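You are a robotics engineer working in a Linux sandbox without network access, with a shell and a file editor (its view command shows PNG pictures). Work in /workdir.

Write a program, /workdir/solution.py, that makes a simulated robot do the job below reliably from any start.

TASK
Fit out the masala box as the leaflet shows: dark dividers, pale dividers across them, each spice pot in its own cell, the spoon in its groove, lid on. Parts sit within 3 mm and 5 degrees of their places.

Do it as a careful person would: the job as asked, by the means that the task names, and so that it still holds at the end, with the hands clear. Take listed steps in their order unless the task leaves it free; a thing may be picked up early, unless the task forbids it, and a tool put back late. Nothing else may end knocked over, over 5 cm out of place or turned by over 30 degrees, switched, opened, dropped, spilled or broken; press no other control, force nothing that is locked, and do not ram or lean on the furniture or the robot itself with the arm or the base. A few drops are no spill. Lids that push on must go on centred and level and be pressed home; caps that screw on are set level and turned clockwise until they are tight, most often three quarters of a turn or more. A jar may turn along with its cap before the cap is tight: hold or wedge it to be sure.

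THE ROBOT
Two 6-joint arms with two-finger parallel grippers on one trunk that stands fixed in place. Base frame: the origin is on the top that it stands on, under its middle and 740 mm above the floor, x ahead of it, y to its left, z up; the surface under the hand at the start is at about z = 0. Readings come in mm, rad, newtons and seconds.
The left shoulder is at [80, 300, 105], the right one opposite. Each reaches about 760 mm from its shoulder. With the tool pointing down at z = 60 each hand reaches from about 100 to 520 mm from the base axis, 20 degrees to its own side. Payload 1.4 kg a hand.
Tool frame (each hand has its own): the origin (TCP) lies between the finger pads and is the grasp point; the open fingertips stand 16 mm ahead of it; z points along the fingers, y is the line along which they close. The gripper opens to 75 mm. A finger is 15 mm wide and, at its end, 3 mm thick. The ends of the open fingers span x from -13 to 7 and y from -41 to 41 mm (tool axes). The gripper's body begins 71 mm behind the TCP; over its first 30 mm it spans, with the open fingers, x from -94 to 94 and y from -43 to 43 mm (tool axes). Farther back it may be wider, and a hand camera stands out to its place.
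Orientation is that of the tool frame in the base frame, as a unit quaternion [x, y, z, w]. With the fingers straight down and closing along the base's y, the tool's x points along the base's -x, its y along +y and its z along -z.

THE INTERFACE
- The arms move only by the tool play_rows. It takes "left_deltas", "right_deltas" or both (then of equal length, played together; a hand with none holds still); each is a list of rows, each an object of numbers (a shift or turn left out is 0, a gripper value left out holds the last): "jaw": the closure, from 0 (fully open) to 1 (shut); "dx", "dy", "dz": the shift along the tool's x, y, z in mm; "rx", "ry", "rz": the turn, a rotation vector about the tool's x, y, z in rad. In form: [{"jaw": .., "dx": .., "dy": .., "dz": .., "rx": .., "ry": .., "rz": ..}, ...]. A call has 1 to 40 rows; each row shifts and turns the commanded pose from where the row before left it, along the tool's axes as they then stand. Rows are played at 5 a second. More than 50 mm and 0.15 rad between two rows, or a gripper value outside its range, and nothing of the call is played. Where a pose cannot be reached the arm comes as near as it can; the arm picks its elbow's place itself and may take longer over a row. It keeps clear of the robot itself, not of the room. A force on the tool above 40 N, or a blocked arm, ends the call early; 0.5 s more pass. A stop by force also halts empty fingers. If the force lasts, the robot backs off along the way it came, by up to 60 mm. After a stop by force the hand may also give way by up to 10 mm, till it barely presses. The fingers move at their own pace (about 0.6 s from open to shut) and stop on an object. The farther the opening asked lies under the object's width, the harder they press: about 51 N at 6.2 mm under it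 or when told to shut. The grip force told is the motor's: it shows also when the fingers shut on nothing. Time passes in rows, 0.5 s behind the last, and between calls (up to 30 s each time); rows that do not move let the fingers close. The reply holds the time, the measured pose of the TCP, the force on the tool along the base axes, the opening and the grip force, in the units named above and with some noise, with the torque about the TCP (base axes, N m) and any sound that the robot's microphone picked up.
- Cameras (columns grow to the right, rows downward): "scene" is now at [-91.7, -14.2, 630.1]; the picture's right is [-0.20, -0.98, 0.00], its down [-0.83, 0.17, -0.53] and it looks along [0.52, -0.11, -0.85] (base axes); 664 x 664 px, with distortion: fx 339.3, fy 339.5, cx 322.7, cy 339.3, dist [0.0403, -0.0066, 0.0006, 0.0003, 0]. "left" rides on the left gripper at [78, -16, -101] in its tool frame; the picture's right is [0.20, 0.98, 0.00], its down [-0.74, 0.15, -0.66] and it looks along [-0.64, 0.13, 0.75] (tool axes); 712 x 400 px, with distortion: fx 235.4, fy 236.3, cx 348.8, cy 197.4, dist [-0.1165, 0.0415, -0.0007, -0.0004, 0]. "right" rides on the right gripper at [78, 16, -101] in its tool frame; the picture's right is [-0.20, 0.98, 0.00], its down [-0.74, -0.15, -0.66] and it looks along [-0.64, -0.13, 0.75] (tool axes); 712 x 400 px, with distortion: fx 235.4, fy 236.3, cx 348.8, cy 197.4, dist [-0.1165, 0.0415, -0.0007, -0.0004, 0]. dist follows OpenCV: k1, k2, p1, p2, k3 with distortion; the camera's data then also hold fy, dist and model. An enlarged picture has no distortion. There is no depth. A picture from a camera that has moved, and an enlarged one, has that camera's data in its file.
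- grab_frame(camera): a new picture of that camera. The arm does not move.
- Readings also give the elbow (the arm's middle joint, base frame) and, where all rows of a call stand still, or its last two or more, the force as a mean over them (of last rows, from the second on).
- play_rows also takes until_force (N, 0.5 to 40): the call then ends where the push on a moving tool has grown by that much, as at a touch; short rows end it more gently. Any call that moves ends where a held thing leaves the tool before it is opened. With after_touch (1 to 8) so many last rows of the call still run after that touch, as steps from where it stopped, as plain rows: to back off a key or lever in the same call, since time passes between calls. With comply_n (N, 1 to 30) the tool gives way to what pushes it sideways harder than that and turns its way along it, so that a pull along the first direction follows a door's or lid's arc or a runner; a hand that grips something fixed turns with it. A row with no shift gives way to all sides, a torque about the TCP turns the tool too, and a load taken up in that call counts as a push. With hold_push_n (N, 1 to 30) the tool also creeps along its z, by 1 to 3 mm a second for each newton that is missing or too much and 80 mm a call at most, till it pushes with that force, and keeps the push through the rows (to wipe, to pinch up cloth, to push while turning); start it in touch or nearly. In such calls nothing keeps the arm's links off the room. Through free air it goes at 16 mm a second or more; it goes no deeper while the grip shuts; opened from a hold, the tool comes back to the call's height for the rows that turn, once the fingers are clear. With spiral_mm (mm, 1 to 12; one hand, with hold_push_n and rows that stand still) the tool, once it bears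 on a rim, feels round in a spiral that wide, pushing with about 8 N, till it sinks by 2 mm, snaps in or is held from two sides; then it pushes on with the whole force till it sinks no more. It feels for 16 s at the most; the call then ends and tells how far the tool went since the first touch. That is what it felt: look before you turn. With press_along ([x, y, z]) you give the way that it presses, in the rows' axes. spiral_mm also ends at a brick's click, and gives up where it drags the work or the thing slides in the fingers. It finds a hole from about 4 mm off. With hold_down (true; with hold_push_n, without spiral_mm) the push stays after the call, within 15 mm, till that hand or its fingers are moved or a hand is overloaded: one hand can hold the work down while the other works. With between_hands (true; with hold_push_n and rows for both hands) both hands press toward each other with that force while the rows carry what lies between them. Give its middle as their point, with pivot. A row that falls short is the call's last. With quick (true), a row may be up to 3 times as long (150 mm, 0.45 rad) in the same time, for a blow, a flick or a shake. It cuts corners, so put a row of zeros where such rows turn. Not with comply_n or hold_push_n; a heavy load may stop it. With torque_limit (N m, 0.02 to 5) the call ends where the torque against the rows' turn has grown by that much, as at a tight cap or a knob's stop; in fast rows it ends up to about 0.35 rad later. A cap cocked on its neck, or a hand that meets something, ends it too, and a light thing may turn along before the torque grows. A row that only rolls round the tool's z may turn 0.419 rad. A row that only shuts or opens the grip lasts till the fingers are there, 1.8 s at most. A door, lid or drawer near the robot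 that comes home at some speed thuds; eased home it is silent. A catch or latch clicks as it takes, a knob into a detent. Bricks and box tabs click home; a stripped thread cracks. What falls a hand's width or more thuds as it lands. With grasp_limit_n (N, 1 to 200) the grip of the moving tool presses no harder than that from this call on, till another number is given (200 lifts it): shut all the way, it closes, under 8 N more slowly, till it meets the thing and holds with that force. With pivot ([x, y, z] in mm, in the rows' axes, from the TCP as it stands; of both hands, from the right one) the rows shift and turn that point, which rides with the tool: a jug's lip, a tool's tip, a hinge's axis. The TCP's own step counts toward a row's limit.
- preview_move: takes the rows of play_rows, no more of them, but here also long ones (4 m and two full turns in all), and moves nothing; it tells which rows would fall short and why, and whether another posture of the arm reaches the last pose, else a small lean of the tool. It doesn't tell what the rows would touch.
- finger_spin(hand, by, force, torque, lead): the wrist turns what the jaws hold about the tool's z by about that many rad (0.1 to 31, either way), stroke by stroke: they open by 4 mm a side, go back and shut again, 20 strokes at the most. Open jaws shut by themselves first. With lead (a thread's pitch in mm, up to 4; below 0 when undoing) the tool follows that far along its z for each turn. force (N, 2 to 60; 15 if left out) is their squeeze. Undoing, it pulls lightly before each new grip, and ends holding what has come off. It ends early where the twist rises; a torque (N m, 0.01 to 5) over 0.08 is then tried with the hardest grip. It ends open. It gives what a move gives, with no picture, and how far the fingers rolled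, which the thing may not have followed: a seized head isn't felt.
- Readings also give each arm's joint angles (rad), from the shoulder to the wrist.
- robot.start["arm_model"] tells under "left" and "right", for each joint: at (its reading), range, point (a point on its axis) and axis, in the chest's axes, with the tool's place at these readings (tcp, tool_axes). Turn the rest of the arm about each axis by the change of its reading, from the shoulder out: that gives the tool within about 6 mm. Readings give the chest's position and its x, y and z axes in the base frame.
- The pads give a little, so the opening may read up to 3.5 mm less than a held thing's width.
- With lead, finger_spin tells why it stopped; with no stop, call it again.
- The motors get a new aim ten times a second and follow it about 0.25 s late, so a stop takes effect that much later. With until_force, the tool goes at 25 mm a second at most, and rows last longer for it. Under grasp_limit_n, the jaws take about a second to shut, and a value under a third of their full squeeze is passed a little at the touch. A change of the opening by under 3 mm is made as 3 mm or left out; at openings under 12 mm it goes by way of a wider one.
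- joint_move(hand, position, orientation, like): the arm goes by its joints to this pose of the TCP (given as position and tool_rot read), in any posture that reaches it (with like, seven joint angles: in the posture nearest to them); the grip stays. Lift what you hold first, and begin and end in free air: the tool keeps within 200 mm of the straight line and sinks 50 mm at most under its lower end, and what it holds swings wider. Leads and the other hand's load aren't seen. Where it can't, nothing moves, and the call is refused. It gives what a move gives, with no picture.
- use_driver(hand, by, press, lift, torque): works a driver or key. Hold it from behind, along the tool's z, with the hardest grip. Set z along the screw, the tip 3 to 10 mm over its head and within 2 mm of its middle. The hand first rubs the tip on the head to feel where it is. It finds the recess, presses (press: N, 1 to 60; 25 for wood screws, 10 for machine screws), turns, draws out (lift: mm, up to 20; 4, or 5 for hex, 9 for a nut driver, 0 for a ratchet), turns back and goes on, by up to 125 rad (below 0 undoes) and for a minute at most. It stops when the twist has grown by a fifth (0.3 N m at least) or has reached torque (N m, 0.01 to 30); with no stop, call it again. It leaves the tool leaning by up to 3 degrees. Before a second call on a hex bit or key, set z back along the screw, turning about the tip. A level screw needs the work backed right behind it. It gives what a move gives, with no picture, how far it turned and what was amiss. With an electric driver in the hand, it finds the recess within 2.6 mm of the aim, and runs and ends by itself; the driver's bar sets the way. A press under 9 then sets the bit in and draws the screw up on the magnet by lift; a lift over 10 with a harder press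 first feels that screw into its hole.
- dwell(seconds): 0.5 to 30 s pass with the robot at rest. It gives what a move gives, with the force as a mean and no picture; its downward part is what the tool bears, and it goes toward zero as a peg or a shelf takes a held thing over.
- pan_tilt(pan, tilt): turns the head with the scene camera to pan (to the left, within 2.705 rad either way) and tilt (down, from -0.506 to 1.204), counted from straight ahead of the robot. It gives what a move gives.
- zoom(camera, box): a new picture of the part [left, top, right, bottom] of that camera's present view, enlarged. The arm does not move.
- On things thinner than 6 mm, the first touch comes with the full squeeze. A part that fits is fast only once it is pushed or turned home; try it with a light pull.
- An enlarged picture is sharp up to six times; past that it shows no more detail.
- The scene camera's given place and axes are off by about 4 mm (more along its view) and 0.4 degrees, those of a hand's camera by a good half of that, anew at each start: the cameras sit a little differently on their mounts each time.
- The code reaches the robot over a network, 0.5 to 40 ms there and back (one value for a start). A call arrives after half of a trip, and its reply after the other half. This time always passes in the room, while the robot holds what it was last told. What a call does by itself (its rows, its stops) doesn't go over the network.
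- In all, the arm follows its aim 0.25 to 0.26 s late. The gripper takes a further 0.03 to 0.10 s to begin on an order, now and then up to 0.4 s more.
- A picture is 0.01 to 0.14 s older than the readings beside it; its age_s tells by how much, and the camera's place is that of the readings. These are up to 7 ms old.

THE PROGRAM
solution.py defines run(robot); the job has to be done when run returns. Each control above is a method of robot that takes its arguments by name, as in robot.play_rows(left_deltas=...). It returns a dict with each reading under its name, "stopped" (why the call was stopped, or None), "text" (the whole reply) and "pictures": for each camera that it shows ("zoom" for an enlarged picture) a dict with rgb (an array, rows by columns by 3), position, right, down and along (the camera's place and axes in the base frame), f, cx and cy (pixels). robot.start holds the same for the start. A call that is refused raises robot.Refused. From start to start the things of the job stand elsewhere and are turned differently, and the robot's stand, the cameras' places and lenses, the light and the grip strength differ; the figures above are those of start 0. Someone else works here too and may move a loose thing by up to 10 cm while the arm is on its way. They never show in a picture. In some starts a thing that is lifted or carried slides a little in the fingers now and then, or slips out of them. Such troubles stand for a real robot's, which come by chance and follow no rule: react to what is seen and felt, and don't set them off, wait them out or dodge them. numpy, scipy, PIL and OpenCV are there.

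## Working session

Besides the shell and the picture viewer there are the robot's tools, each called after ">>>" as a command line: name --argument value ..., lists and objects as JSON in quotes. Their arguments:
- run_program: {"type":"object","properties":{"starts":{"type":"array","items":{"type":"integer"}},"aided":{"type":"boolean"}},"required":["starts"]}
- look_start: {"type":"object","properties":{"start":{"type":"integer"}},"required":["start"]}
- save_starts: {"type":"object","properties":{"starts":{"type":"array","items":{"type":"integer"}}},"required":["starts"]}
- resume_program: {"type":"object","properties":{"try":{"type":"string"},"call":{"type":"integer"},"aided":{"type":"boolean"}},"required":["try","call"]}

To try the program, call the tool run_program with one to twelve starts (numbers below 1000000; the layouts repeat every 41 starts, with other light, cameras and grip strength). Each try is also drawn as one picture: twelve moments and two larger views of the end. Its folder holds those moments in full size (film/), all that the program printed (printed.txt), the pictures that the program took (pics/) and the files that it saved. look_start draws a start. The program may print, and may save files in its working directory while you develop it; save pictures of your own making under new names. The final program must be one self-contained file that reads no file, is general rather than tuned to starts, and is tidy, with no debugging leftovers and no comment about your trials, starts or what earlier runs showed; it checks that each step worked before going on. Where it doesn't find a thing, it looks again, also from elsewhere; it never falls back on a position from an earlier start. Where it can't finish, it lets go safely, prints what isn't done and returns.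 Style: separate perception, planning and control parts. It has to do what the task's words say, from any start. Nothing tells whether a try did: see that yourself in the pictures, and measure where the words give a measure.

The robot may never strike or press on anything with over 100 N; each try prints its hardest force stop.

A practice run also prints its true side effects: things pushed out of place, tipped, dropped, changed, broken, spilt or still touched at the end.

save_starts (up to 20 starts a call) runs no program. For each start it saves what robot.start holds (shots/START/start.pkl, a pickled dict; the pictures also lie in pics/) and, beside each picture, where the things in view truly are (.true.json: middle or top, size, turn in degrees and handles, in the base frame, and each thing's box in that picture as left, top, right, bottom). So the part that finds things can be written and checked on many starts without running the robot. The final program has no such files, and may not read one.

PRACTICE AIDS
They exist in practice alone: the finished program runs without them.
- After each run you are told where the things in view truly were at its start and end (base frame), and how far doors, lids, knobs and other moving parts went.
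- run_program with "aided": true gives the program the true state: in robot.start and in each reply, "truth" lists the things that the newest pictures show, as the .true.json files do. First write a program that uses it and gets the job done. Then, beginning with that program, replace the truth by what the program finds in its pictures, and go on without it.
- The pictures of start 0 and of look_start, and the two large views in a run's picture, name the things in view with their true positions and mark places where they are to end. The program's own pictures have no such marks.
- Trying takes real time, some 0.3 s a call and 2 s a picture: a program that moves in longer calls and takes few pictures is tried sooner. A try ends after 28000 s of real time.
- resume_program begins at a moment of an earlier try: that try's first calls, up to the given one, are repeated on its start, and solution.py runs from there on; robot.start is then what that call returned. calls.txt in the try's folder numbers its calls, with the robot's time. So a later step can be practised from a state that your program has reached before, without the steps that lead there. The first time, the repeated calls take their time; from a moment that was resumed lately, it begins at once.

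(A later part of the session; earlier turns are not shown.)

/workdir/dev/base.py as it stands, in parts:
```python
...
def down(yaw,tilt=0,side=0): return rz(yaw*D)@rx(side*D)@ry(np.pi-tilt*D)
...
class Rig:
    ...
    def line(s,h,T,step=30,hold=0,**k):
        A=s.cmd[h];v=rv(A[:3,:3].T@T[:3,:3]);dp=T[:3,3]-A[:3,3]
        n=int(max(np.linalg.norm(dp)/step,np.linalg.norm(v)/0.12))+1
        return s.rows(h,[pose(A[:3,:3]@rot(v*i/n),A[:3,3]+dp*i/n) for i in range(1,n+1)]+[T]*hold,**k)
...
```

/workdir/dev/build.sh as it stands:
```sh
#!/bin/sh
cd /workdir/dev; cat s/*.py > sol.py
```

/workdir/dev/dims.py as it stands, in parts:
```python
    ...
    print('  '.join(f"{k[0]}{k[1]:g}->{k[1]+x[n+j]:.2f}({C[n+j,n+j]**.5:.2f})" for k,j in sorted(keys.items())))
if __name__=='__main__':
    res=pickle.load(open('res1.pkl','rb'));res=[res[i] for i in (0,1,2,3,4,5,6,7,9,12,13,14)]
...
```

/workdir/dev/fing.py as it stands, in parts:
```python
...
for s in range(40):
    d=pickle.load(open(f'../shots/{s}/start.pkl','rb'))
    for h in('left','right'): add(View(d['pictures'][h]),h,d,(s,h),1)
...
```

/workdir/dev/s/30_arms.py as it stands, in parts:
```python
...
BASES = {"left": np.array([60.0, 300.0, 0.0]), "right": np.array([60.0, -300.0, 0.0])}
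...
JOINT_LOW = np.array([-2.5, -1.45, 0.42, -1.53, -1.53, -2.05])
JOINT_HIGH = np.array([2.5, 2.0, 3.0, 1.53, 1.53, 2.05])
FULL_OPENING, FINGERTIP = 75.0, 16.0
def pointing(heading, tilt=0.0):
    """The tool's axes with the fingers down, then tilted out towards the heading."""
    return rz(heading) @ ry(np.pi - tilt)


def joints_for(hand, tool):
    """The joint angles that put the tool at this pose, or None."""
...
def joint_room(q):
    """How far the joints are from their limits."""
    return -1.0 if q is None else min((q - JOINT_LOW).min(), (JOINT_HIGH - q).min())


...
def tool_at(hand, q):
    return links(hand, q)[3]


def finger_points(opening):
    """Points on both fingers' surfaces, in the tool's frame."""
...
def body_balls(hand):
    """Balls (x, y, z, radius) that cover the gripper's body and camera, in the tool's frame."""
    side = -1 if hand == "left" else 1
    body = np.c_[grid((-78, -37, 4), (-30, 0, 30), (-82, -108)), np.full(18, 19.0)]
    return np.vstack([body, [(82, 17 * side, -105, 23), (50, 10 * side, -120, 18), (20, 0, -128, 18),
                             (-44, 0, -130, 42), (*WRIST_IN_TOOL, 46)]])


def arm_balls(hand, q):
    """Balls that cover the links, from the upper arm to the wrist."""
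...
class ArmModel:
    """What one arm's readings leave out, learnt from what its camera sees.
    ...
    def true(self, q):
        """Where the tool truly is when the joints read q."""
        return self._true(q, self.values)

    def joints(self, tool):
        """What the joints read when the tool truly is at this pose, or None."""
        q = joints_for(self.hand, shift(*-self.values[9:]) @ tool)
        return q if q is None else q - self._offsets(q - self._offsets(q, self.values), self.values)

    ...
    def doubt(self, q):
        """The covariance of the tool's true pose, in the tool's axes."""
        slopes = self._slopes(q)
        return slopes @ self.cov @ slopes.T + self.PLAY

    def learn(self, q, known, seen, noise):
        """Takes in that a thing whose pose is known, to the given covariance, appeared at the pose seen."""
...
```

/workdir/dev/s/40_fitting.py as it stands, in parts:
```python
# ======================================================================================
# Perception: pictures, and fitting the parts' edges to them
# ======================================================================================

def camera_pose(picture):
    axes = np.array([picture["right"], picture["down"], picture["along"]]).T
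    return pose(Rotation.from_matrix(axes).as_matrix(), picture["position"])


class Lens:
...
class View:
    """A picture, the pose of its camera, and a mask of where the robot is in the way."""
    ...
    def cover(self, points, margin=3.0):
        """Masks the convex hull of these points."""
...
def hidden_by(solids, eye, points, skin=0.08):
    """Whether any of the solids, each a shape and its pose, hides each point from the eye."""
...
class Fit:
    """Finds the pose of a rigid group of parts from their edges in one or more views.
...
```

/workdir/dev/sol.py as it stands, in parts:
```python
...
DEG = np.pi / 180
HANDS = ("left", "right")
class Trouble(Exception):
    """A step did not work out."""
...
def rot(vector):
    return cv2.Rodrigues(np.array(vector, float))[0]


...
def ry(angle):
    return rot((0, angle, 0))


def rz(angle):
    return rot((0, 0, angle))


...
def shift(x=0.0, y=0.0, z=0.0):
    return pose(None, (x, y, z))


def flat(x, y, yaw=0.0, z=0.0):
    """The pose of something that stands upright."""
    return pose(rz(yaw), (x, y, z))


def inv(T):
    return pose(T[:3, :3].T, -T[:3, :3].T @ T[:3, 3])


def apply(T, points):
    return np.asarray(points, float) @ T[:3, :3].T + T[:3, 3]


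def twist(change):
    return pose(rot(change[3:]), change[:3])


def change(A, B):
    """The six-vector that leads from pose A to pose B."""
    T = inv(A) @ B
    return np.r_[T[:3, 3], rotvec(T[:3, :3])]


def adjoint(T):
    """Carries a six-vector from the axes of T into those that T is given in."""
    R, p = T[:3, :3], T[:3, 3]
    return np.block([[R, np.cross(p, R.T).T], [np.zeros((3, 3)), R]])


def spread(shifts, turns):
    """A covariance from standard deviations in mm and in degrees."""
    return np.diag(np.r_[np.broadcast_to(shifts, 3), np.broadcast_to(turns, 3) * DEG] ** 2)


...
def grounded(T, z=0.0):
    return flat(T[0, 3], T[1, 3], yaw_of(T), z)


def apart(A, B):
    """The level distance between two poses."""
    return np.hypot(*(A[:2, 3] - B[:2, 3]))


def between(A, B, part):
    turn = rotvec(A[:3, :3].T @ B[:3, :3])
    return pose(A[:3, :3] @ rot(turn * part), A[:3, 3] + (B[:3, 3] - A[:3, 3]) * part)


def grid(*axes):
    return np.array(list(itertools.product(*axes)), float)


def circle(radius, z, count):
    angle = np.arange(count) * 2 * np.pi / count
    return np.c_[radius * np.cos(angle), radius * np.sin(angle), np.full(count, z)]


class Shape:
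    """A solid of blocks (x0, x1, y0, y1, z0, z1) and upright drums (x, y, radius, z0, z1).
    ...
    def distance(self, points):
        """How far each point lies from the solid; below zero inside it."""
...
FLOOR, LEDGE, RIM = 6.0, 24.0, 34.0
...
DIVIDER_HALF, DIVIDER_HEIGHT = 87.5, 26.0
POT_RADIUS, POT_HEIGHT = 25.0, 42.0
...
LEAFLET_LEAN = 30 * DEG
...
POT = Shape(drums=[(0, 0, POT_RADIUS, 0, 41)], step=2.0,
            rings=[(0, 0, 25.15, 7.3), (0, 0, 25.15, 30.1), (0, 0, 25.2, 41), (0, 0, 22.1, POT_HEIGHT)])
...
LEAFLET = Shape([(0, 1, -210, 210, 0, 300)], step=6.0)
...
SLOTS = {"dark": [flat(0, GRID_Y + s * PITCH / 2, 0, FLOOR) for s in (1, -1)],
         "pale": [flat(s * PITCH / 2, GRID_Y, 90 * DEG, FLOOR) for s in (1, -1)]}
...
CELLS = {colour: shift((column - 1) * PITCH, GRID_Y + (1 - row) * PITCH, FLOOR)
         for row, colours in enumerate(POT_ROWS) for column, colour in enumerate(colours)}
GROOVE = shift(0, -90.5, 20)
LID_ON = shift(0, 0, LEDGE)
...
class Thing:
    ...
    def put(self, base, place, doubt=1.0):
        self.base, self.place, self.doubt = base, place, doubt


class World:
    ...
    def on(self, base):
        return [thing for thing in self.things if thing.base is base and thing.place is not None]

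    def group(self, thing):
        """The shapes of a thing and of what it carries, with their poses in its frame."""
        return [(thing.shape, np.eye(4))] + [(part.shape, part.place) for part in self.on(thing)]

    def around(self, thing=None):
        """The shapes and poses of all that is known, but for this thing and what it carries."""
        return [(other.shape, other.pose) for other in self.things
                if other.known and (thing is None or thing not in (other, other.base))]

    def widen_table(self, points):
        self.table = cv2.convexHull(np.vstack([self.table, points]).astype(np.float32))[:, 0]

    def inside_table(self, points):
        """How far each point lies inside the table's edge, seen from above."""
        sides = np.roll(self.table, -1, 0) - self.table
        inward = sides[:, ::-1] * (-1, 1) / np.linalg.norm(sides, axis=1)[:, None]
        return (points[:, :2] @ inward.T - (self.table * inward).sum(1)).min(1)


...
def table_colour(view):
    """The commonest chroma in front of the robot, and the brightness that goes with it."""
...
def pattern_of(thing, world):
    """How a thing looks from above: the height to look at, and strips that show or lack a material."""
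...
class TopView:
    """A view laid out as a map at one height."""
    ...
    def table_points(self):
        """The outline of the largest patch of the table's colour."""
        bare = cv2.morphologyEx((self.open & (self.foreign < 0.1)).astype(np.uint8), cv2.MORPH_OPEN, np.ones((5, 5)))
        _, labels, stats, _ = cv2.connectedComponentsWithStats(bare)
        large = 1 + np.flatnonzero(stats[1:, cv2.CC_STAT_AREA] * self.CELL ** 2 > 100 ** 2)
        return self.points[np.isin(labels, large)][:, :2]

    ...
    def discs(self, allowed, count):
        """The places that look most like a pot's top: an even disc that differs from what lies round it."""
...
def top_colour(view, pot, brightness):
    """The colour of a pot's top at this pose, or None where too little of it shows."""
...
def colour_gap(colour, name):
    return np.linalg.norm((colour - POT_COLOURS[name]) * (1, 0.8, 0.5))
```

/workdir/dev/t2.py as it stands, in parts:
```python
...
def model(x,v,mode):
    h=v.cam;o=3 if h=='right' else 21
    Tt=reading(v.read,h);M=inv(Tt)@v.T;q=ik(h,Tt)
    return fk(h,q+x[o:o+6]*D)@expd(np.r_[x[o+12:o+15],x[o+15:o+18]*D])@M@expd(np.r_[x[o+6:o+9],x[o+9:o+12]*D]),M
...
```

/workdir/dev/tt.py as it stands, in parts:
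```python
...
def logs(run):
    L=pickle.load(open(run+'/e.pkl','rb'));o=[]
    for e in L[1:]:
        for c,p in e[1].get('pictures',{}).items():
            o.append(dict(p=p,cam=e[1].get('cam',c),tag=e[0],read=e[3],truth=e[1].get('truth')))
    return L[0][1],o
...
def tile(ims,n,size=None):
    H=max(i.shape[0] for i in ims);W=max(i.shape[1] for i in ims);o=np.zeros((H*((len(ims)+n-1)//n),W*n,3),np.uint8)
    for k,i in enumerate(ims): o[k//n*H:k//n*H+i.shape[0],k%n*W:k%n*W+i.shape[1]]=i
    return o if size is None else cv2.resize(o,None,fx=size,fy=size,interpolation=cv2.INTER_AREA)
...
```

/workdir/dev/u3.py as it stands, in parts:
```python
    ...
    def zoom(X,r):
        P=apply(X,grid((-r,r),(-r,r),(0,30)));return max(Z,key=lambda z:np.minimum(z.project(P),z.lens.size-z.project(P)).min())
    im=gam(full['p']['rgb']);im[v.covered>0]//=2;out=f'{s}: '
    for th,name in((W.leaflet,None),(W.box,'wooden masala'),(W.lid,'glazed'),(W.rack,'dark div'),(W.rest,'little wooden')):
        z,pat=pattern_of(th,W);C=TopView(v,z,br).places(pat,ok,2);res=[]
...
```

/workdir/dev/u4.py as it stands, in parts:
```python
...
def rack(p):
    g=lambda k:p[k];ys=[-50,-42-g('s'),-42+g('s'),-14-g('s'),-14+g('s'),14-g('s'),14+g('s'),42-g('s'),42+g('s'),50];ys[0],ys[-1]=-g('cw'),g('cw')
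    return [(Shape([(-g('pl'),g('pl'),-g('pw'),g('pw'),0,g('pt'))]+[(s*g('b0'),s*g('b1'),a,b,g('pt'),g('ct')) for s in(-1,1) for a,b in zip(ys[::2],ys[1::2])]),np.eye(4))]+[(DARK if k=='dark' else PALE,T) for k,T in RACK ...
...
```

```bash
cd /workdir/dev; cat >> s/30_arms.py <<'E'

class Arm:
    """One arm as it was last read, what it was last told, and its camera."""

    def __init__(self, hand, start):
        self.hand, self.model = hand, ArmModel(hand)
        self.read(start)
        picture = start["pictures"][hand]
        self.lens, self.mount = Lens(picture), inv(self.reading) @ camera_pose(picture)
        self.aim, self.aim_sure = self.reading, False
        self.park = np.r_[self.q[0], -30 * DEG, 74 * DEG, 46 * DEG, 0, 0]
        self.calibrated = False

    def read(self, reply):
        self.reading = pose(Rotation.from_quat(reply[f"{self.hand}_tool_rot"]).as_matrix(),
                            reply[f"{self.hand}_position"])
        angles, side = reply[f"{self.hand}_joint angles"], -1 if self.hand == "left" else 1
        self.q = np.array([side * angles[0], angles[1], angles[3], angles[4],
                           -side * (angles[5] - np.pi / 2), side * angles[6]])
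        self.opening = reply[f"{self.hand}_opening"]
        self.force = np.array(reply[f"{self.hand}_ft_force"], float)

    @property
    def pose(self):
        """Where the tool truly is, as far as that is known."""
        return self.model.true(self.q) @ inv(tool_at(self.hand, self.q)) @ self.reading

    @property
    def parked(self):
        return np.abs(self.q - self.park).max() < 0.1

    def reading_at(self, tool):
        """What the tool's pose reads when it truly is at this pose."""
        q = self.model.joints(tool)
        if q is None:
            raise Trouble(f"the {self.hand} arm cannot reach that far")
        return tool_at(self.hand, q)

E
cat > s/50_eyes.py <<'E'

# ======================================================================================
# Perception: the cameras at work
# ======================================================================================

class FingerOutline:
    """The open fingers' silhouette as their own camera sees it, in the tool's frame."""

    CORNERS = np.array([(-39.0, 0.8, -29.4), (-3.15, -1.4, 10.2), (7.0, -0.65, 12.6), (8.8, 1.5, 12.7),
                        (8.9, 6.3, -14.6), (9.15, 17.3, -41.5)])

    def __init__(self, opening):
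        points, tangents = [], []
        for a, b, count in zip(self.CORNERS, self.CORNERS[1:], (32, 6, 2, 20, 24)):
            for side in (np.array([1, 1, 1]), np.array([1, -1, 1])):
                points.append((a + np.linspace(0.12, 0.88, count)[:, None] * (b - a) + (0, opening / 2, 0)) * side)
                tangents.append(np.tile((b - a) * side, (count, 1)))
        self.points, self.tangents = np.vstack(points), np.vstack(tangents)

    def outline(self, eye):
        return self.points, self.tangents

    def hides(self, eye, points, skin):
        return np.zeros(len(points), bool)


def alone(shape):
    return [(shape, np.eye(4))]


def cover_ball(view, centre, radius):
    way = centre - view.camera[:3, 3]
    across = np.cross(way, (0.01, 0.02, 1))
    across /= np.linalg.norm(across)
    view.cover(centre + circle(radius, 0, 12)[:, :2] @ (across, np.cross(way, across) / np.linalg.norm(way)), 1)


class Eyes:
    """Takes pictures and keeps the world's things, and the arms' models, in step with them.

    Where a method takes an arm, None stands for the scene camera.
    """

    # The least score at which each kind of thing counts as seen.
    ENOUGH = {"leaflet": 0.7, "box": 0.6, "lid": 0.58, "rack": 0.58, "rest": 0.5, "pot": 0.5,
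              "spoon": 0.45, "dark": 0.5, "pale": 0.5}
    # Turns of a thing that its pattern on the map leaves open.
    LOOKALIKES = {"box": (0, 90, 180, 270), "rest": (0, 180)}

    def __init__(self, robot, arms, world):
        self.robot, self.arms, self.world = robot, arms, world
        picture = robot.start["pictures"]["scene"]
        self.scene_lens, self.scene_given = Lens(picture), camera_pose(picture)
        self.scene_error, self.levelled = np.eye(4), False
        self.table_chroma = None
        self.table_chroma, self.brightness = table_colour(self._view(None, picture))
        self.first_view = self._view(None, picture)
        world.widen_table(TopView(self.first_view, 0, self.brightness).table_points())

    # ---- pictures ----

    def _camera(self, arm):
        return self.scene_given @ self.scene_error if arm is None else arm.pose @ arm.mount

    def _view(self, arm, picture):
        if arm is None:
            self.scene_given = camera_pose(picture)
        view = View(picture, self._camera(arm), self.table_chroma)
        for other in self.arms.values():
            tool, fingers = other.pose, finger_points(other.opening)
            for side in (-1, 1):
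                view.cover(apply(tool, fingers[fingers[:, 1] * side > 0]), view.lens.f[0] / 120)
            if other is arm:
                view.cover(apply(tool, grid((-94, -40, 20), (-50, 0, 50), (-56, -100))))
                continue
            body = body_balls(other.hand)
            balls = [*np.c_[apply(tool, body[:, :3]), body[:, 3]], *arm_balls(other.hand, other.q),
                     *((*BASES[other.hand][:2], z, 48) for z in (40, 100))]
            for *centre, radius in balls:
                cover_ball(view, np.array(centre), radius)
        return view

    def picture(self, arm=None):
        name = "scene" if arm is None else arm.hand
        return self._view(arm, self.robot.grab_frame(camera=name)["pictures"][name])

    def close_up(self, arm, points, most=6.0):
        """An enlarged picture of the region round these points."""
        name, lens = ("scene", self.scene_lens) if arm is None else (arm.hand, arm.lens)
        pixels = np.clip(lens.pixels(apply(inv(self._camera(arm)), points)), 0, lens.size - 1)
        low, high = pixels.min(0), pixels.max(0)
        size = lens.size * np.clip(((high - low + 8) / lens.size).max(), 1 / most, 0.99)
        corner = np.clip((low + high - size) / 2, 0, lens.size - 1 - size)
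        box = [int(value) for value in (*corner, *(corner + size))]
        return self._view(arm, self.robot.zoom(camera=name, box=box)["pictures"]["zoom"])

    def _extent(self, thing, at, margin):
        corners = np.vstack([apply(T, shape.corners) for shape, T in self.world.group(thing)])
        return apply(at, grid(*zip(corners.min(0) - (margin, margin, 0), corners.max(0) + (margin, margin, 0))))

    def _doubt(self, arm, at):
        """How unsure a camera's pose is, as a covariance of a pose at which it looks."""
        if arm is None:
            camera = self._camera(None)
            cov = spread(0.5, 0.05) if self.levelled else spread((3, 3, 5), 0.3)
        else:
            camera, cov = arm.pose, arm.model.doubt(arm.q)
        carry = adjoint(inv(at) @ camera)
        return carry @ cov @ carry.T

    def _seen(self, fit, thing, least=60):
        return fit.score >= self.ENOUGH[thing.kind] and fit.count >= least

    # ---- calibration ----

    def calibrate_mount(self, arm):
        """Finds how the camera sits on the hand from where the open fingers show."""
        fingers = FingerOutline(arm.opening)
        carry = adjoint(arm.mount)
        cov = carry @ spread((1.7, 1.7, 3.3), 0.25) @ carry.T
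        views = [self.picture(arm), self.close_up(arm, apply(arm.pose, fingers.points))]
        for view in views:
            view.covered[:] = 0
        fit = Fit(views, alone(fingers), arm.pose, cov, starts=300)
        if fit.score > 0.6:
            arm.mount = inv(fit.pose) @ arm.pose @ arm.mount
        return fit.score > 0.6

    def calibrate_arm(self, arm):
        """Teaches the arm's model from one view of everything that stands on the table."""
        box = self.world.box.pose
        parts = [(shape, inv(box) @ T) for shape, T in self.world.around(self.world.leaflet)]
        fit = Fit([self.picture(arm)], parts, box, self._doubt(arm, box) + spread(0.5, 0.1),
                  alone_at(self.world.leaflet), starts=400)
        return fit.score > 0.5 and fit.count > 300 and arm.model.learn(arm.q, box, fit.pose, fit.noise + spread(0.7, 0.15))

    def _level(self, fit):
        """Corrects the scene camera so that the box, as it was just seen, stands flat on the table."""
        camera = self._camera(None)
        H, cov = adjoint(inv(fit.pose) @ camera)[2:5], spread((3, 3, 5), 0.3)
        gain = cov @ H.T @ np.linalg.inv(H @ cov @ H.T + (fit.noise + spread(0.3, 0.05))[2:5, 2:5])
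        self.scene_error = self.scene_error @ twist(gain @ -change(grounded(fit.pose), fit.pose)[2:5])
        self.levelled = True
        fit.pose = self._camera(None) @ inv(camera) @ fit.pose

    # ---- searching ----

    def survey(self, arm=None, view=None):
        """Looks in one view for all that stands on the table and is not known."""
        view = view or self.picture(arm)
        brightness = self._table_brightness(view)
        if arm is None:
            self.world.widen_table(TopView(view, 0, brightness).table_points())
        for thing in (self.world.box, self.world.leaflet, self.world.lid, self.world.rack, self.world.rest):
            if not thing.known:
                self._search(arm, view, thing, brightness)
                view.camera = self._camera(arm)
        if not all(pot.known for pot in self.world.pots.values()):
            self._search_pots(arm, view, brightness)

    def _table_brightness(self, view):
        bare = (view.foreign < 0.05) & (view.covered == 0)
        return np.median(view.logs[bare, 1]) if bare.sum() > 2000 else self.brightness

    def _unexplained(self, top):
        """Where on a map there is room for something that is not known yet."""
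        points = top.points.reshape(-1, 3)
        free = self.world.inside_table(points) > 0
        for shape, T in self.world.around():
            local = apply(inv(T), points[free])
            outside = np.maximum(shape.bounds[0] - local, local - shape.bounds[1])[:, :2].max(1)
            free[free] = outside > (-20 if shape is LEAFLET else 5)
        return free.reshape(top.open.shape)

    def _search(self, arm, view, thing, brightness):
        height, pattern = pattern_of(thing, self.world)
        top = TopView(view, height, brightness)
        upright = pose(ry(LEAFLET_LEAN if thing.kind == "leaflet" else 0))
        for place in top.places(pattern, self._unexplained(top)):
            near = view if thing.kind == "leaflet" else self.close_up(arm, self._extent(thing, place, 25))
            guesses = [place @ flat(0, 0, turn * DEG) @ upright for turn in self.LOOKALIKES.get(thing.kind, (0,))]
            fits = [Fit([near], self.world.group(thing), guess, spread((7, 7, 1), (0.2, 0.2, 3.5)) + self._doubt(arm, guess),
                        self.world.around(thing)) for guess in guesses]
            fit = max(fits, key=lambda fit: fit.score)
            if self._seen(fit, thing, 150):
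                if thing.kind == "box" and arm is None and not self.levelled:
                    self._level(fit)
                thing.put(None, grounded(fit.pose @ inv(upright)) @ upright)
                return

    def _search_pots(self, arm, view, brightness):
        missing = [colour for colour, pot in self.world.pots.items() if not pot.known]
        top = TopView(view, POT_HEIGHT, brightness)
        top.open &= ~hidden_by(self.world.around(), view.camera[:3, 3], top.points.reshape(-1, 3)).reshape(top.open.shape)
        found = []
        for place in top.discs(self._unexplained(top), len(missing) + 5):
            if len(found) == len(missing):
                break
            if any(apart(place, other) < 45 for other, _ in found):
                continue
            near = self.close_up(arm, apply(place, grid((-50, 50), (-50, 50), (0, POT_HEIGHT))), 5)
            cov = spread((4, 4, 1), (0.2, 0.2, 0.01)) + self._doubt(arm, place)
            fit = Fit([near], alone(POT), place, cov, self.world.around())
            colour = top_colour(near, fit.pose, brightness)
            if fit.score >= self.ENOUGH["pot"] and fit.count > 80 and colour is not None:
                found.append((grounded(fit.pose), colour))
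        gaps = np.array([[colour_gap(colour, name) for name in missing] for _, colour in found]).reshape(-1, len(missing))
        for i, j in zip(*linear_sum_assignment(gaps)):
            if gaps[i, j] < 0.4:
                self.world.pots[missing[j]].put(None, found[i][0])

    # ---- measuring from the hand ----

    def locate(self, arm, views, thing, slack=0.0):
        """The pose at which the hand's camera sees a thing that stands on the table, or None.

        It is off by what the arm's model is off, so the hand reaches it all the better.
        """
        known, size = thing.pose, np.linalg.norm(thing.shape.bounds[1, :2])
        turn = 0.01 if thing.kind == "pot" else (thing.doubt + slack) / size / DEG
        own = spread((thing.doubt + slack, thing.doubt + slack, 0.4), (0.1, 0.1, turn))
        fit = Fit(views, self.world.group(thing), known, own + self._doubt(arm, known), self.world.around(thing))
        self.last_fit = fit
        if not self._seen(fit, thing):
            return None
        in_tool = inv(arm.pose) @ fit.pose
        arm.model.learn(arm.q, known, fit.pose, fit.noise + own + spread(0.5, (0.1, 0.1, 5 if thing.kind == "pot" else 0.1)))
        for view in views:
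            view.camera = self._camera(arm)
        seen = arm.pose @ in_tool
        thing.put(None, grounded(seen), 1.0)
        return seen

    def refine(self, views, thing, guess, cov):
        """The pose of a single part near this guess, or None."""
        fit = Fit(views, alone(thing.shape), guess, cov, self.world.around(thing))
        self.last_fit = fit
        return fit.pose if self._seen(fit, thing, 30) else None


def alone_at(thing):
    return [(thing.shape, thing.pose)] if thing.known else []

E
cat > s/60_planning.py <<'E'

# ======================================================================================
# Planning
# ======================================================================================

class Handling:
    """How one kind of part is taken and set down."""

    def __init__(self, width, top, depth, approach, release, hover, grips, turns):
        self.width = width          # between the fingers
        self.top = top              # height of what the fingers hold
        self.depth = depth          # how far below that the fingertips go
        self.approach = approach    # the opening on the way down to it
        self.release = release      # the opening that lets it go
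        self.hover = hover          # how far over its place it is lined up
        self.grips = grips          # the hand's headings on it, in degrees
        self.turns = turns          # the turns that leave it looking the same

    def grip(self, heading, tilt):
        """The tool's pose in the part's frame."""
        R = pointing(heading, tilt)
        lowest = (np.array([(8, 0, FINGERTIP), (-5, 0, FINGERTIP)]) @ R[2]).min()
        return pose(R, (*-(R @ (0, 0, 9))[:2], self.top - self.depth - lowest))


ALL_ROUND, BOTH_WAYS = range(0, 360, 15), (0, 180)
DIVIDER_HANDLING = Handling(4, DIVIDER_HEIGHT, 17, 22, 15, 38, BOTH_WAYS, BOTH_WAYS)
HANDLING = {"dark": DIVIDER_HANDLING, "pale": DIVIDER_HANDLING,
            "pot": Handling(50, POT_HEIGHT, 15, 75, 60, 50, ALL_ROUND, ALL_ROUND),
            "spoon": Handling(9, 6, 7, 32, 15, 36, BOTH_WAYS, (0,)),
            "lid": Handling(20, 56, 17, 50, 45, 36, ALL_ROUND, BOTH_WAYS)}
PICK_HOVER = 48.0
TILTS = np.array([0, 8, 16, 23, 30, 36, 42, 47, 52, -10, -20, -30]) * DEG

HULLS = {"box": Shape([(-98, 98, -114, 114, 0, RIM)], step=50),
         "lid": Shape([(-98, 98, -114, 114, 0, 33)], drums=[(0, 0, 10, 33, 56)], step=50),
         "rack": Shape([(-88, 88, -50, 50, 0, 32)], step=50),
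         "rest": Shape([(-56, 56, -15, 15, 0, 19)], step=50),
         "leaflet": Shape([(0, 70, -210, 210, 0, 300)], step=50), "pot": POT}
MAST = Shape([(-150, -70, -45, 45, 0, 700)], drums=[(-60, 0, 60, 0, 60)], step=200)
ARM_FOOT = Shape([(-36, 36, -100, 100, 0, 20)], drums=[(5, 0, 55, 0, 150)], step=200)
BEYOND_TABLE = 75.0


def raised(T, height):
    return shift(z=height) @ T


def load_points(thing):
    """Points on a carried thing, in its own frame."""
    if thing.kind == "pot":
        return np.vstack([circle(POT_RADIUS, z, 10) for z in (0, 21, POT_HEIGHT)])
    low, high = HULLS.get(thing.kind, thing.shape).bounds
    steps = [np.linspace(low[i], high[i], 2 + int((high[i] - low[i]) / 25)) for i in (0, 1)]
    return grid(*steps, (0, min(high[2], 33)))


class Transfer:
    """One arm's way to take a thing and to set it down at target, a pose in the frame of base."""

    def __init__(self, cost, arm, grip, base, target):
        self.cost, self.arm, self.grip, self.base, self.target = cost, arm, grip, base, target

    @property
    def goal(self):
        return self.target if self.base is None else self.base.pose @ self.target


class Planner:
    def __init__(self, world, arms):
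        self.world, self.arms = world, arms

    # ---- room ----

    def _obstacles(self):
        """The things that stand in the way, each with a shape that covers it."""
        for thing in self.world.things:
            if thing.known and not isinstance(thing.base, Arm):
                if thing.kind in HULLS or thing.base is None:
                    yield thing, HULLS.get(thing.kind, thing.shape)

    def clearance(self, arm, stances, opening, load=None, touching=()):
        """The least gap to anything for each stance, a tool pose with its joints.

        The fingers may be in among the things given as touching. The other arm is taken to be parked.
        """
        fingers, body = finger_points(opening), body_balls(arm.hand)
        carried = np.zeros((0, 3)) if load is None else apply(load.place, load_points(load))
        hand = np.vstack([fingers, carried, body[:, :3]])
        links_at = np.array([arm_balls(arm.hand, q) for _, q in stances])
        points = np.concatenate([[apply(T, hand) for T, _ in stances], links_at[..., :3]], 1)
        radii = np.r_[np.zeros(len(fingers) + len(carried)), body[:, 3], links_at[0, :, 3]]
        index = np.arange(len(radii))
        is_finger, is_link = index < len(fingers), index >= len(hand)
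        flattened = points.reshape(-1, 3)

        def gaps_to(shape, T):
            return shape.distance(apply(inv(T), flattened)).reshape(points.shape[:2]) - radii

        gaps = np.where(is_finger & bool(touching), np.inf, points[..., 2] - radii)
        gaps = np.minimum(gaps, self.world.inside_table(flattened).reshape(gaps.shape) + BEYOND_TABLE - radii)
        gaps = np.minimum(gaps, gaps_to(MAST, np.eye(4)))
        for thing, hull in self._obstacles():
            gaps = np.minimum(gaps, np.where(is_finger & (thing in touching), np.inf, gaps_to(hull, thing.pose)))
        for other in self.arms.values():
            gaps = np.minimum(gaps, np.where(is_link & (other is arm), np.inf, gaps_to(ARM_FOOT, shift(*BASES[other.hand]))))
            if other is arm:
                balls, counted = links_at[:, None, :2], ~is_link
            else:
                body = body_balls(other.hand)
                body[:, :3] = apply(tool_at(other.hand, other.park), body[:, :3])
                balls, counted = np.vstack([arm_balls(other.hand, other.park), body])[None, None], True
            between_balls = np.linalg.norm(points[:, :, None] - balls[..., :3], axis=-1) - balls[..., 3]
            gaps = np.minimum(gaps, np.where(counted, between_balls.min(2) - radii, np.inf))
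        return gaps.min(1)

    def strain(self, arm, tools, hover, opening, touching):
        """What speaks against working at each of these tool poses and over it; infinite where it cannot be done."""
        costs, stances = np.full(len(tools), np.inf), {}
        for i, T in enumerate(tools):
            if joint_room(joints_for(arm.hand, T)) > -0.1:
                pair = [(at, arm.model.joints(at)) for at in (T, raised(T, hover))]
                if min(joint_room(q) for _, q in pair) > 0.03:
                    stances[i] = pair
        if stances:
            gaps = self.clearance(arm, sum(stances.values(), []), opening, touching=touching).reshape(-1, 2).min(1)
            for (i, pair), gap in zip(stances.items(), gaps):
                room, q = min(joint_room(q) for _, q in pair), pair[0][1]
                if gap > 2.5:
                    costs[i] = (25 * max(0, 0.18 - room) + 6 * max(0, 0.8 - q[2]) + 0.5 * max(0, 14 - gap)
                                + 0.4 * abs(q[5]) + abs(q[4]))
        return costs

    # ---- which arm, which grip ----

    def _heading_costs(self, arm, thing, at, tilt, headings, hover, opening, touching):
        how = HANDLING[thing.kind]
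        costs = self.strain(arm, [at @ how.grip(h * DEG, tilt) for h in headings], hover, opening, touching)
        return dict(zip(headings, costs))

    def transfers(self, thing, start, base, target, arms=None):
        """The best way for each arm that can take the thing from start to target, the best first."""
        how, best = HANDLING[thing.kind], {}
        goal = target if base is None else base.pose @ target
        for arm, tilt in itertools.product(arms or self.arms.values(), TILTS):
            slant = 0.1 * abs(tilt) / DEG + (0.1 * max(0, abs(tilt) / DEG - 25)) ** 2 + (tilt < 0)
            if arm in best and best[arm].cost < slant:
                continue
            picks = self._heading_costs(arm, thing, start, tilt, how.grips, PICK_HOVER, how.approach, (thing, thing.base))
            if min(picks.values()) == np.inf:
                continue
            places = self._heading_costs(arm, thing, goal, tilt, how.grips, how.hover + 10, how.release, (thing, base))
            cost, heading, turn = min((slant + picks[h] + places[(h + turn) % 360], h, turn)
                                      for h in how.grips for turn in how.turns)
            if cost < (best[arm].cost if arm in best else np.inf):
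                best[arm] = Transfer(cost, arm, how.grip(heading * DEG, tilt), base, target @ flat(0, 0, turn * DEG))
        return sorted(best.values(), key=lambda transfer: transfer.cost)

    def free_spots(self, thing):
        """Places on the table with room for this thing, those in reach of both arms first."""
        spots = grid(np.arange(130, 520, 35), np.arange(-560, 561, 35), [10])
        gaps = np.min([hull.distance(apply(inv(other.pose), spots)) for other, hull in self._obstacles() if other is not thing]
                      + [ARM_FOOT.distance(spots - base) - 50 for base in BASES.values()]
                      + [self.world.inside_table(spots) - 30], 0) - np.linalg.norm(thing.shape.bounds[1, :2])
        spots, gaps = spots[gaps > 5], gaps[gaps > 5]
        order = np.argsort(np.hypot(spots[:, 0] - 230, 1.3 * spots[:, 1]) - 4 * np.minimum(gaps, 35))
        return [flat(x, y) for x, y, _ in spots[order]]

    def next_transfer(self, thing, base, target):
        """The transfer to make now: straight to the target, or first to a spot from where that is easier."""
        options = self.transfers(thing, thing.pose, base, target)
        if thing.kind == "pot" and (not options or options[0].cost > 13):
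            for spot in self.free_spots(thing)[:6]:
                onward = self.transfers(thing, spot, base, target)
                first = onward and self.transfers(thing, thing.pose, None, spot)
                if first:
                    first[0].cost = max(first[0].cost, onward[0].cost) + 5
                    options.append(first[0])
        if not options:
            raise Trouble(f"no arm can bring the {thing.name} to its place")
        return min(options, key=lambda transfer: transfer.cost)

    # ---- ways ----

    def _way(self, arm, end, load, rise, pull):
        """Stances from here to the joints given, lifted by rise and drawn in by pull on the way."""
        here, there = arm.pose, arm.model.true(end)
        count = int(max(np.abs(end - arm.q).max() / 0.1, (np.linalg.norm(there[:3, 3] - here[:3, 3]) + 2 * rise) / 25)) + 2
        lowest, stances = min(here[2, 3], there[2, 3]), []
        for part in np.linspace(0, 1, count + 1)[1:-1]:
            hump = min(1.0, 5 * min(part, 1 - part))
            along = part * part * (3 - 2 * part)
            q = arm.q + (end - arm.q) * along
            T = arm.model.true(q)
            if load is not None:
                up = (T @ load.place)[:3, 2]
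                T[:3, :3] = rot(np.cross(up, (0, 0, 1)) * min(1.0, 2 * hump)) @ T[:3, :3]
            T[:3, 3] -= rz(q[0])[:, 0] * pull * hump
            T[2, 3] = max(T[2, 3], lowest + (max(here[2, 3], there[2, 3], lowest + rise) - lowest) * hump * (rise > 0))
            bent = arm.model.joints(T)
            q = np.clip(q if bent is None or np.abs(bent - q).max() > 1.2 else bent, JOINT_LOW + 0.02, JOINT_HIGH - 0.02)
            stances.append((arm.model.true(q), q))
        return [(here, arm.q), *stances, (there, end)]

    def route(self, arm, end):
        """Joint angles along a clear way to these."""
        load = next(iter(self.world.on(arm)), None)
        best, most = None, -np.inf
        for rise, pull in ((0, 0), (25, 0), (55, 0), (25, 70), (100, 0), (70, 130), (70, -90), (170, 50), (170, -120)):
            stances = self._way(arm, end, load, rise, pull)
            gaps = self.clearance(arm, stances, max(arm.opening, 60 * (load is None)), load)
            from_start, to_end = ([np.linalg.norm(T[:3, 3] - stances[i][0][:3, 3]) for T, _ in stances] for i in (0, -1))
            wanted = np.minimum(18, np.minimum(gaps[0] + 0.15 * np.array(from_start), gaps[-1] + 0.15 * np.array(to_end)) - 3)
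            spare = (gaps - wanted).min()
            if spare > most:
                best, most = stances, spare
            if spare >= 0:
                break
        if most < -12:
            raise Trouble(f"the {arm.hand} arm has no clear way")
        return [q for _, q in best[1:]]

    def viewpoints(self, arm, point):
        """Clear stances from which the hand's camera overlooks this point, with differing wrists."""
        way = point[:2] - BASES[arm.hand][:2]
        azimuth, far = np.arctan2(way[1], way[0]), np.hypot(*way)
        for roll, height, back in ((0, 200, 110), (45, 150, 70), (-45, 150, 70), (0, 130, 60), (25, 230, 160)):
            for tilt in (12, 20, 30, 40):
                R = rz(azimuth) @ ry(-tilt * DEG) @ pointing(roll * DEG)
                ahead = rz(azimuth + 0.6 * roll * DEG)[:, 0] * (back + 2.5 * (tilt - 12))
                T = pose(R, BASES[arm.hand] + rz(azimuth)[:, 0] * np.clip(far, 330, 560) - ahead + (0, 0, height))
                q = arm.model.joints(T)
                if joint_room(q) > 0.05 and self.clearance(arm, [(T, q)], FULL_OPENING)[0] > 30:
                    yield q
                    break

E
cat > s/70_control.py <<'E'

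# ======================================================================================
# Control
# ======================================================================================

def straight(start, end, step=30.0, turn=0.12):
    """Poses along a straight line, the last of them at its end."""
    way = change(start, end)
    count = int(max(np.linalg.norm(way[:3]) / step, np.linalg.norm(way[3:]) / turn)) + 1
    return [between(start, end, (i + 1) / count) for i in range(count)]


def offset_like(T, actual, wanted):
    """T, shifted and turned about its own origin as it takes to get from actual to wanted."""
    return pose(wanted[:3, :3] @ actual[:3, :3].T @ T[:3, :3], T[:3, 3] + wanted[:3, 3] - actual[:3, 3])


class Hands:
    """Moves the arms. Tool poses are true ones, as far as the arms' models know them."""

    def __init__(self, robot, arms, planner):
        self.robot, self.arms, self.planner = robot, arms, planner

    def _take(self, reply):
        for arm in self.arms.values():
            arm.read(reply)
        return reply

    def play(self, arm, aims, jaw=None, **options):
        """Leads the commanded pose through these aims. Returns why that was stopped, or None."""
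        for first in range(0, len(aims), 40):
            rows = []
            for aim in aims[first:first + 40]:
                rows.append(dict(zip(("dx", "dy", "dz", "rx", "ry", "rz"), change(arm.aim, aim).tolist())))
                arm.aim = aim
            if jaw is not None:
                rows[0]["jaw"] = float(jaw)
            self.reply = self._take(self.robot.play_rows(**{f"{arm.hand}_deltas": rows}, **options))
            if self.reply["stopped"] or "hold_push_n" in options:
                arm.aim, arm.aim_sure = arm.reading, False
                return self.reply["stopped"]
        return None

    def _anchor(self, arm):
        """Makes the commanded pose a known one again; the hand must be in free air."""
        if not arm.aim_sure:
            aim = arm.reading
            try:
                self._take(self.robot.joint_move(hand=arm.hand, position=aim[:3, 3].tolist(),
                                                 orientation=Rotation.from_matrix(aim[:3, :3]).as_quat().tolist()))
                arm.aim, arm.aim_sure = aim, True
            except self.robot.Refused:
                arm.aim = aim

    def travel(self, arm, end, opening=None):
        """Takes the arm along a clear way to these joint angles."""
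        for other in self.arms.values():
            if other is not arm and not other.parked and end is not arm.park:
                self.travel(other, other.park)
        self._anchor(arm)
        aims = [arm.aim]
        for q in self.planner.route(arm, end):
            aims += straight(aims[-1], tool_at(arm.hand, q), 45, 0.14)
        stopped = self.play(arm, aims[1:], None if opening is None else 1 - opening / FULL_OPENING)
        if stopped:
            raise Trouble(stopped)

    def travel_to(self, arm, tool, opening=None):
        end = arm.model.joints(tool)
        if joint_room(end) < 0:
            raise Trouble(f"the {arm.hand} arm cannot get there")
        self.travel(arm, end, opening)

    def aim_for(self, arm, tool):
        """The command that brings the tool to this pose, if it trails its command as it does now."""
        return offset_like(arm.aim, arm.reading, arm.reading_at(tool))

    def go(self, arm, tool, step=20.0, **options):
        """Moves in a straight line. Returns why that was stopped, or None."""
        aims = straight(arm.aim, self.aim_for(arm, tool), step)
        return self.play(arm, aims + aims[-1:], **options)

    def settle(self, arm, tool, level=1.0, height=2.0, turn=0.5, tries=4):
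        """Corrects until the readings put the tool this near to the pose, in mm and degrees."""
        for _ in range(tries):
            off = arm.pose[:3, 3] - tool[:3, 3]
            if np.hypot(*off[:2]) < level and abs(off[2]) < height and np.linalg.norm(change(arm.pose, tool)[3:]) < turn * DEG:
                return
            stopped = self.go(arm, tool)
            if stopped:
                raise Trouble(stopped)

    def jaws(self, arm, opening):
        self.play(arm, [arm.aim], 1 - opening / FULL_OPENING)

E
sed -i 's/^def camera_pose(picture):/def camera_pose(picture):/' s/40_fitting.py; ./build.sh
cat > u7.py <<'E'
from tt import *
# feasibility of all transfers on the true layouts
def truth(s):
    T={}
    for c in ['scene','left','right']:
        for t in json.load(open(f'../shots/{s}/pics/000_{c}.true.json'))['things']: T[(t['name'],tuple(t['centre']))]=t
    return list(T.values())
class R: pass
def world_of(s):
    st=pickle.load(open(f'../shots/{s}/start.pkl','rb'));r=R();r.start=st
    arms={h:Arm(h,st) for h in HANDS};W=World();E=Eyes(r,arms,W);tr=truth(s)
    for t in tr:
        n=t['name'];X=flat(*t['centre'][:2],t['yaw']*DEG)
        if 'pot' in n: W.pots[n.split()[0]].put(None,X)
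        elif n.startswith('wooden masala'): W.box.put(None,X)
        elif 'lid' in n: W.lid.put(None,X)
        elif n.startswith('little wooden'): W.rest.put(None,X)
    d=[t for t in tr if t['name'] in('dark divider','pale divider')]
    if len(d)==4:
        c=np.mean([t['centre'] for t in d],0);X=flat(*c[:2],d[0]['yaw']*DEG)
        if apply(inv(X),[t for t in d if 'dark' in t['name']][0]['centre'])[1]<0: X=X@flat(0,0,np.pi)
        W.rack.put(None,X)
    E._search(None,E.first_view,W.leaflet,E.brightness)
    return W,arms,E
if __name__=='__main__':
  for s in [int(a) for a in sys.argv[1:]] or range(40):
    W,arms,E=world_of(s);P=Planner(W,arms);t0=time.time();o=f'{s}: '+('' if W.leaflet.known else 'NOLEAF ')+' '.join('%.0f'%P.clearance(a,[(tool_at(a.hand,a.park),a.park)],75)[0] for a in arms.values())+' | '
    jobs=[(d,SLOTS[d.kind][i%2]) for i,d in enumerate(W.dividers)]+[(W.pots[c],CELLS[c]) for c in CELLS]+[(W.spoon,GROOVE),(W.lid,LID_ON)]
    for th,tg in jobs:
        if not th.known: o+='? ';continue
        for k in range(3):
            try: t=P.next_transfer(th,W.box,tg)
            except Trouble: o+='XXX';break
            o+=f"{t.arm.hand[0]}{np.degrees(np.arcsin(-t.grip[2,0])):.0f}"+(f"({t.cost:.0f})" if t.cost>9 else '')
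            th.put(t.base,t.target)
            if t.base is not None: break
            o+='>'
        th.put(W.box,tg);o+=' '
    print(o,'%.0fs'%(time.time()-t0),flush=True)
E
timeout 570 python3 u7.py
```

```text
0: 134 134 | r30 l30 r23 r23 r16 r0 r0 l36 r30 r16 l16 r16 r16 r0 r8  3s
1: 134 134 | l16 l8 l16 l8 l16 l23 r0 l8 l16 r16 l0 r16 l16 r0 r8  2s
2: 129 134 | l0 l0 l0 l0 l-10 l16 l16 ? l8 l0 l0 l30 l0 l0 r30  2s
3: 134 134 | XXX l30 r30 r23 r23 l42(11) r16 r23 l30 r16 r8 r23 l30 r0 r8  3s
4: 134 134 | r23 r16 r16 r16 r8 r16 r0 r0 l0(10)>r16 r8 r8 r30 l42(11) r0 r16  7s
5: 134 133 | r23 r16 r16 r8 r0 r0 r0 r8 l0(10)>r16 r16 r0 r30 r36 r0 r8  8s
6: 134 134 | l0 l0 l0 l0 l8 l-10 l16 l30 l0 l0 l0 l0 ? l0 l30  2s
7: 134 134 | l30 l16 l23 l16 l23 l30 r0 l16 l23 r8 l8 l16 l23 r0 r16  3s
8: 134 134 | l36(10) l23 l30 l23 r30 l36 r16 l16 l23 r16 l16 r16 r16 r0 r16  3s
9: 134 125 | l8 l0 l8 l0 l36 l16 r23 ? l8 r16 l0 l0 l0 l0 r23  2s
10: NOLEAF 134 132 | l36 l30 r30 r23 r-10 r16 r16 r8 l36(9) r16 r0 l30 r16 r0 r8  3s
11: NOLEAF 112 134 | r8 r0 r0 r0 ? r16 r0 r0 r16 r16 r16 l36(10)>r16 r36 r0 r8  7s
12: 117 134 | l23 l16 l16 l8 l16 XXX r16 l8 XXX r16 l8 l16 l23 l0 l16  8s
13: 134 134 | r30 r30 r23 r16 r16 r16 r0 r8 r23 r16 l23 r16 r16 r0 r8  3s
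14: 134 134 | l36 l23 r36(10) l23 r23 r23 r23 l23 l30 r16 r8 l23 r16 r0 r16  3s
15: 116 111 | l0 l0 l0 l0 l8 l8 l16 l0 l16 l16 l16 l16 l30 l-10(10) l30  3s
16: 134 134 | l30 l23 r23 r16 r-10 r16 r16 l16 l30 r8 r0 r16 l30 r0 r8  3s
17: 134 110 | l16 l8 l16 l8 r-10 l23 r-30 l8 l16 r16 l0 l8 l16 r0 r8  2s
18: 134 134 | l0 l0 l0 l0 l8 l16 l16 l8 l0 l16 l0 l0 l0 l0 l30  3s
19: 121 134 | r8 r8 r8 r8 r8 r0 r0 l42 r16 r16 r0 r16 l30(10)>r16 r0 r0  7s
20: 132 134 | l16 l8 l16 l8 l23 l23 r30 l8 l36(10) l16 l0 l16 r42(13) l0 r23  2s
21: 134 134 | r-30(11) l30 r30 r23 r16 r16 r16 l23 l30 r16 r8 l23 l30 r0 r8  2s
22: 134 134 | r36 r30 r23 r16 r23 r16 r16 r16 l36(9) r8(9) l23 l30 l36(10) r0 r8  3s
23: 134 134 | l30 l23 r36 l23 r-10 l36 r16 l16 l30 r16 r8 r16 l30 r0 r8  3s
24: 134 134 | l16 l8 l16 l8 r16 l16 r0 l8 l16 r16 l0 r23 l16 r0 r8  2s
25: 116 108 | l8 l8 l8 l8 l0 l0 l8 l16 l16 l0 l0 l36 l0 l0 l16  2s
26: 134 134 | l8 l0 l8 l8 l23 l16 l23 l8 l0 r16 l0 l0 l23 l0 r23  2s
27: 123 134 | l16 l8 l16 l8 l16 l23 r30 l16 l16 r16 l-10 l0 l16 l0 r23  2s
28: 134 130 | r23 r16 r16 r8 r8 r16 r0 r16 r30 r16 r0 l30 l30 r0 r8  3s
29: 134 96 | l0 l0 l0 l0 l8 l0 l16 l8 l42(11) l8 l0 l16 l16 l0 l16  3s
30: 134 134 | l36 l23 l30 l16 r30 l36 r16 l16 l23 r8 l16 r16 l23 r0 r16  3s
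31: 127 134 | l36 l30 r23 r23 ? r16 r0 l23 r16 r8 r0 r16 r36 r0 r8  3s
32: 134 134 | l16 l8 l16 l8 l16 l23 r23 l8 l16 r16 l0 l0 l16 l0 r23  3s
33: 134 134 | l36 l16 l30 l16 r23 l36 r16 l36 r16 r16 l16 l23 l23 r0 r16  2s
34: 134 134 | r16 r8 r0 r8 r16 l0>r16 ? r8 l42(12) r0 l23 l30 r16 r0 r8  5s
35: 134 134 | l8 l0 l0 l8 r16 l16 r0 l16 l16 l16 l16 l16 l16 r42(10) r23  3s
36: 134 134 | l23 l8 l16 l8 l42 l30 r30 l16 l16 r16 l8 l0 l16 l0 r23  3s
37: 134 134 | l8 l16 l16 l8 l0 l8 l16 l8 l16 l23 l16 l30 l30 l23 r23  2s
38: 134 133 | l8 l0 l8 l8 l30 l16 l23 l8 l16 r16 ? l0 l16 l0 r23  2s
39: 134 134 | l16 l8 l16 l8 l23 r16 ? l8 l16 r0 l0 l16 l30 r0 r16  2s
```

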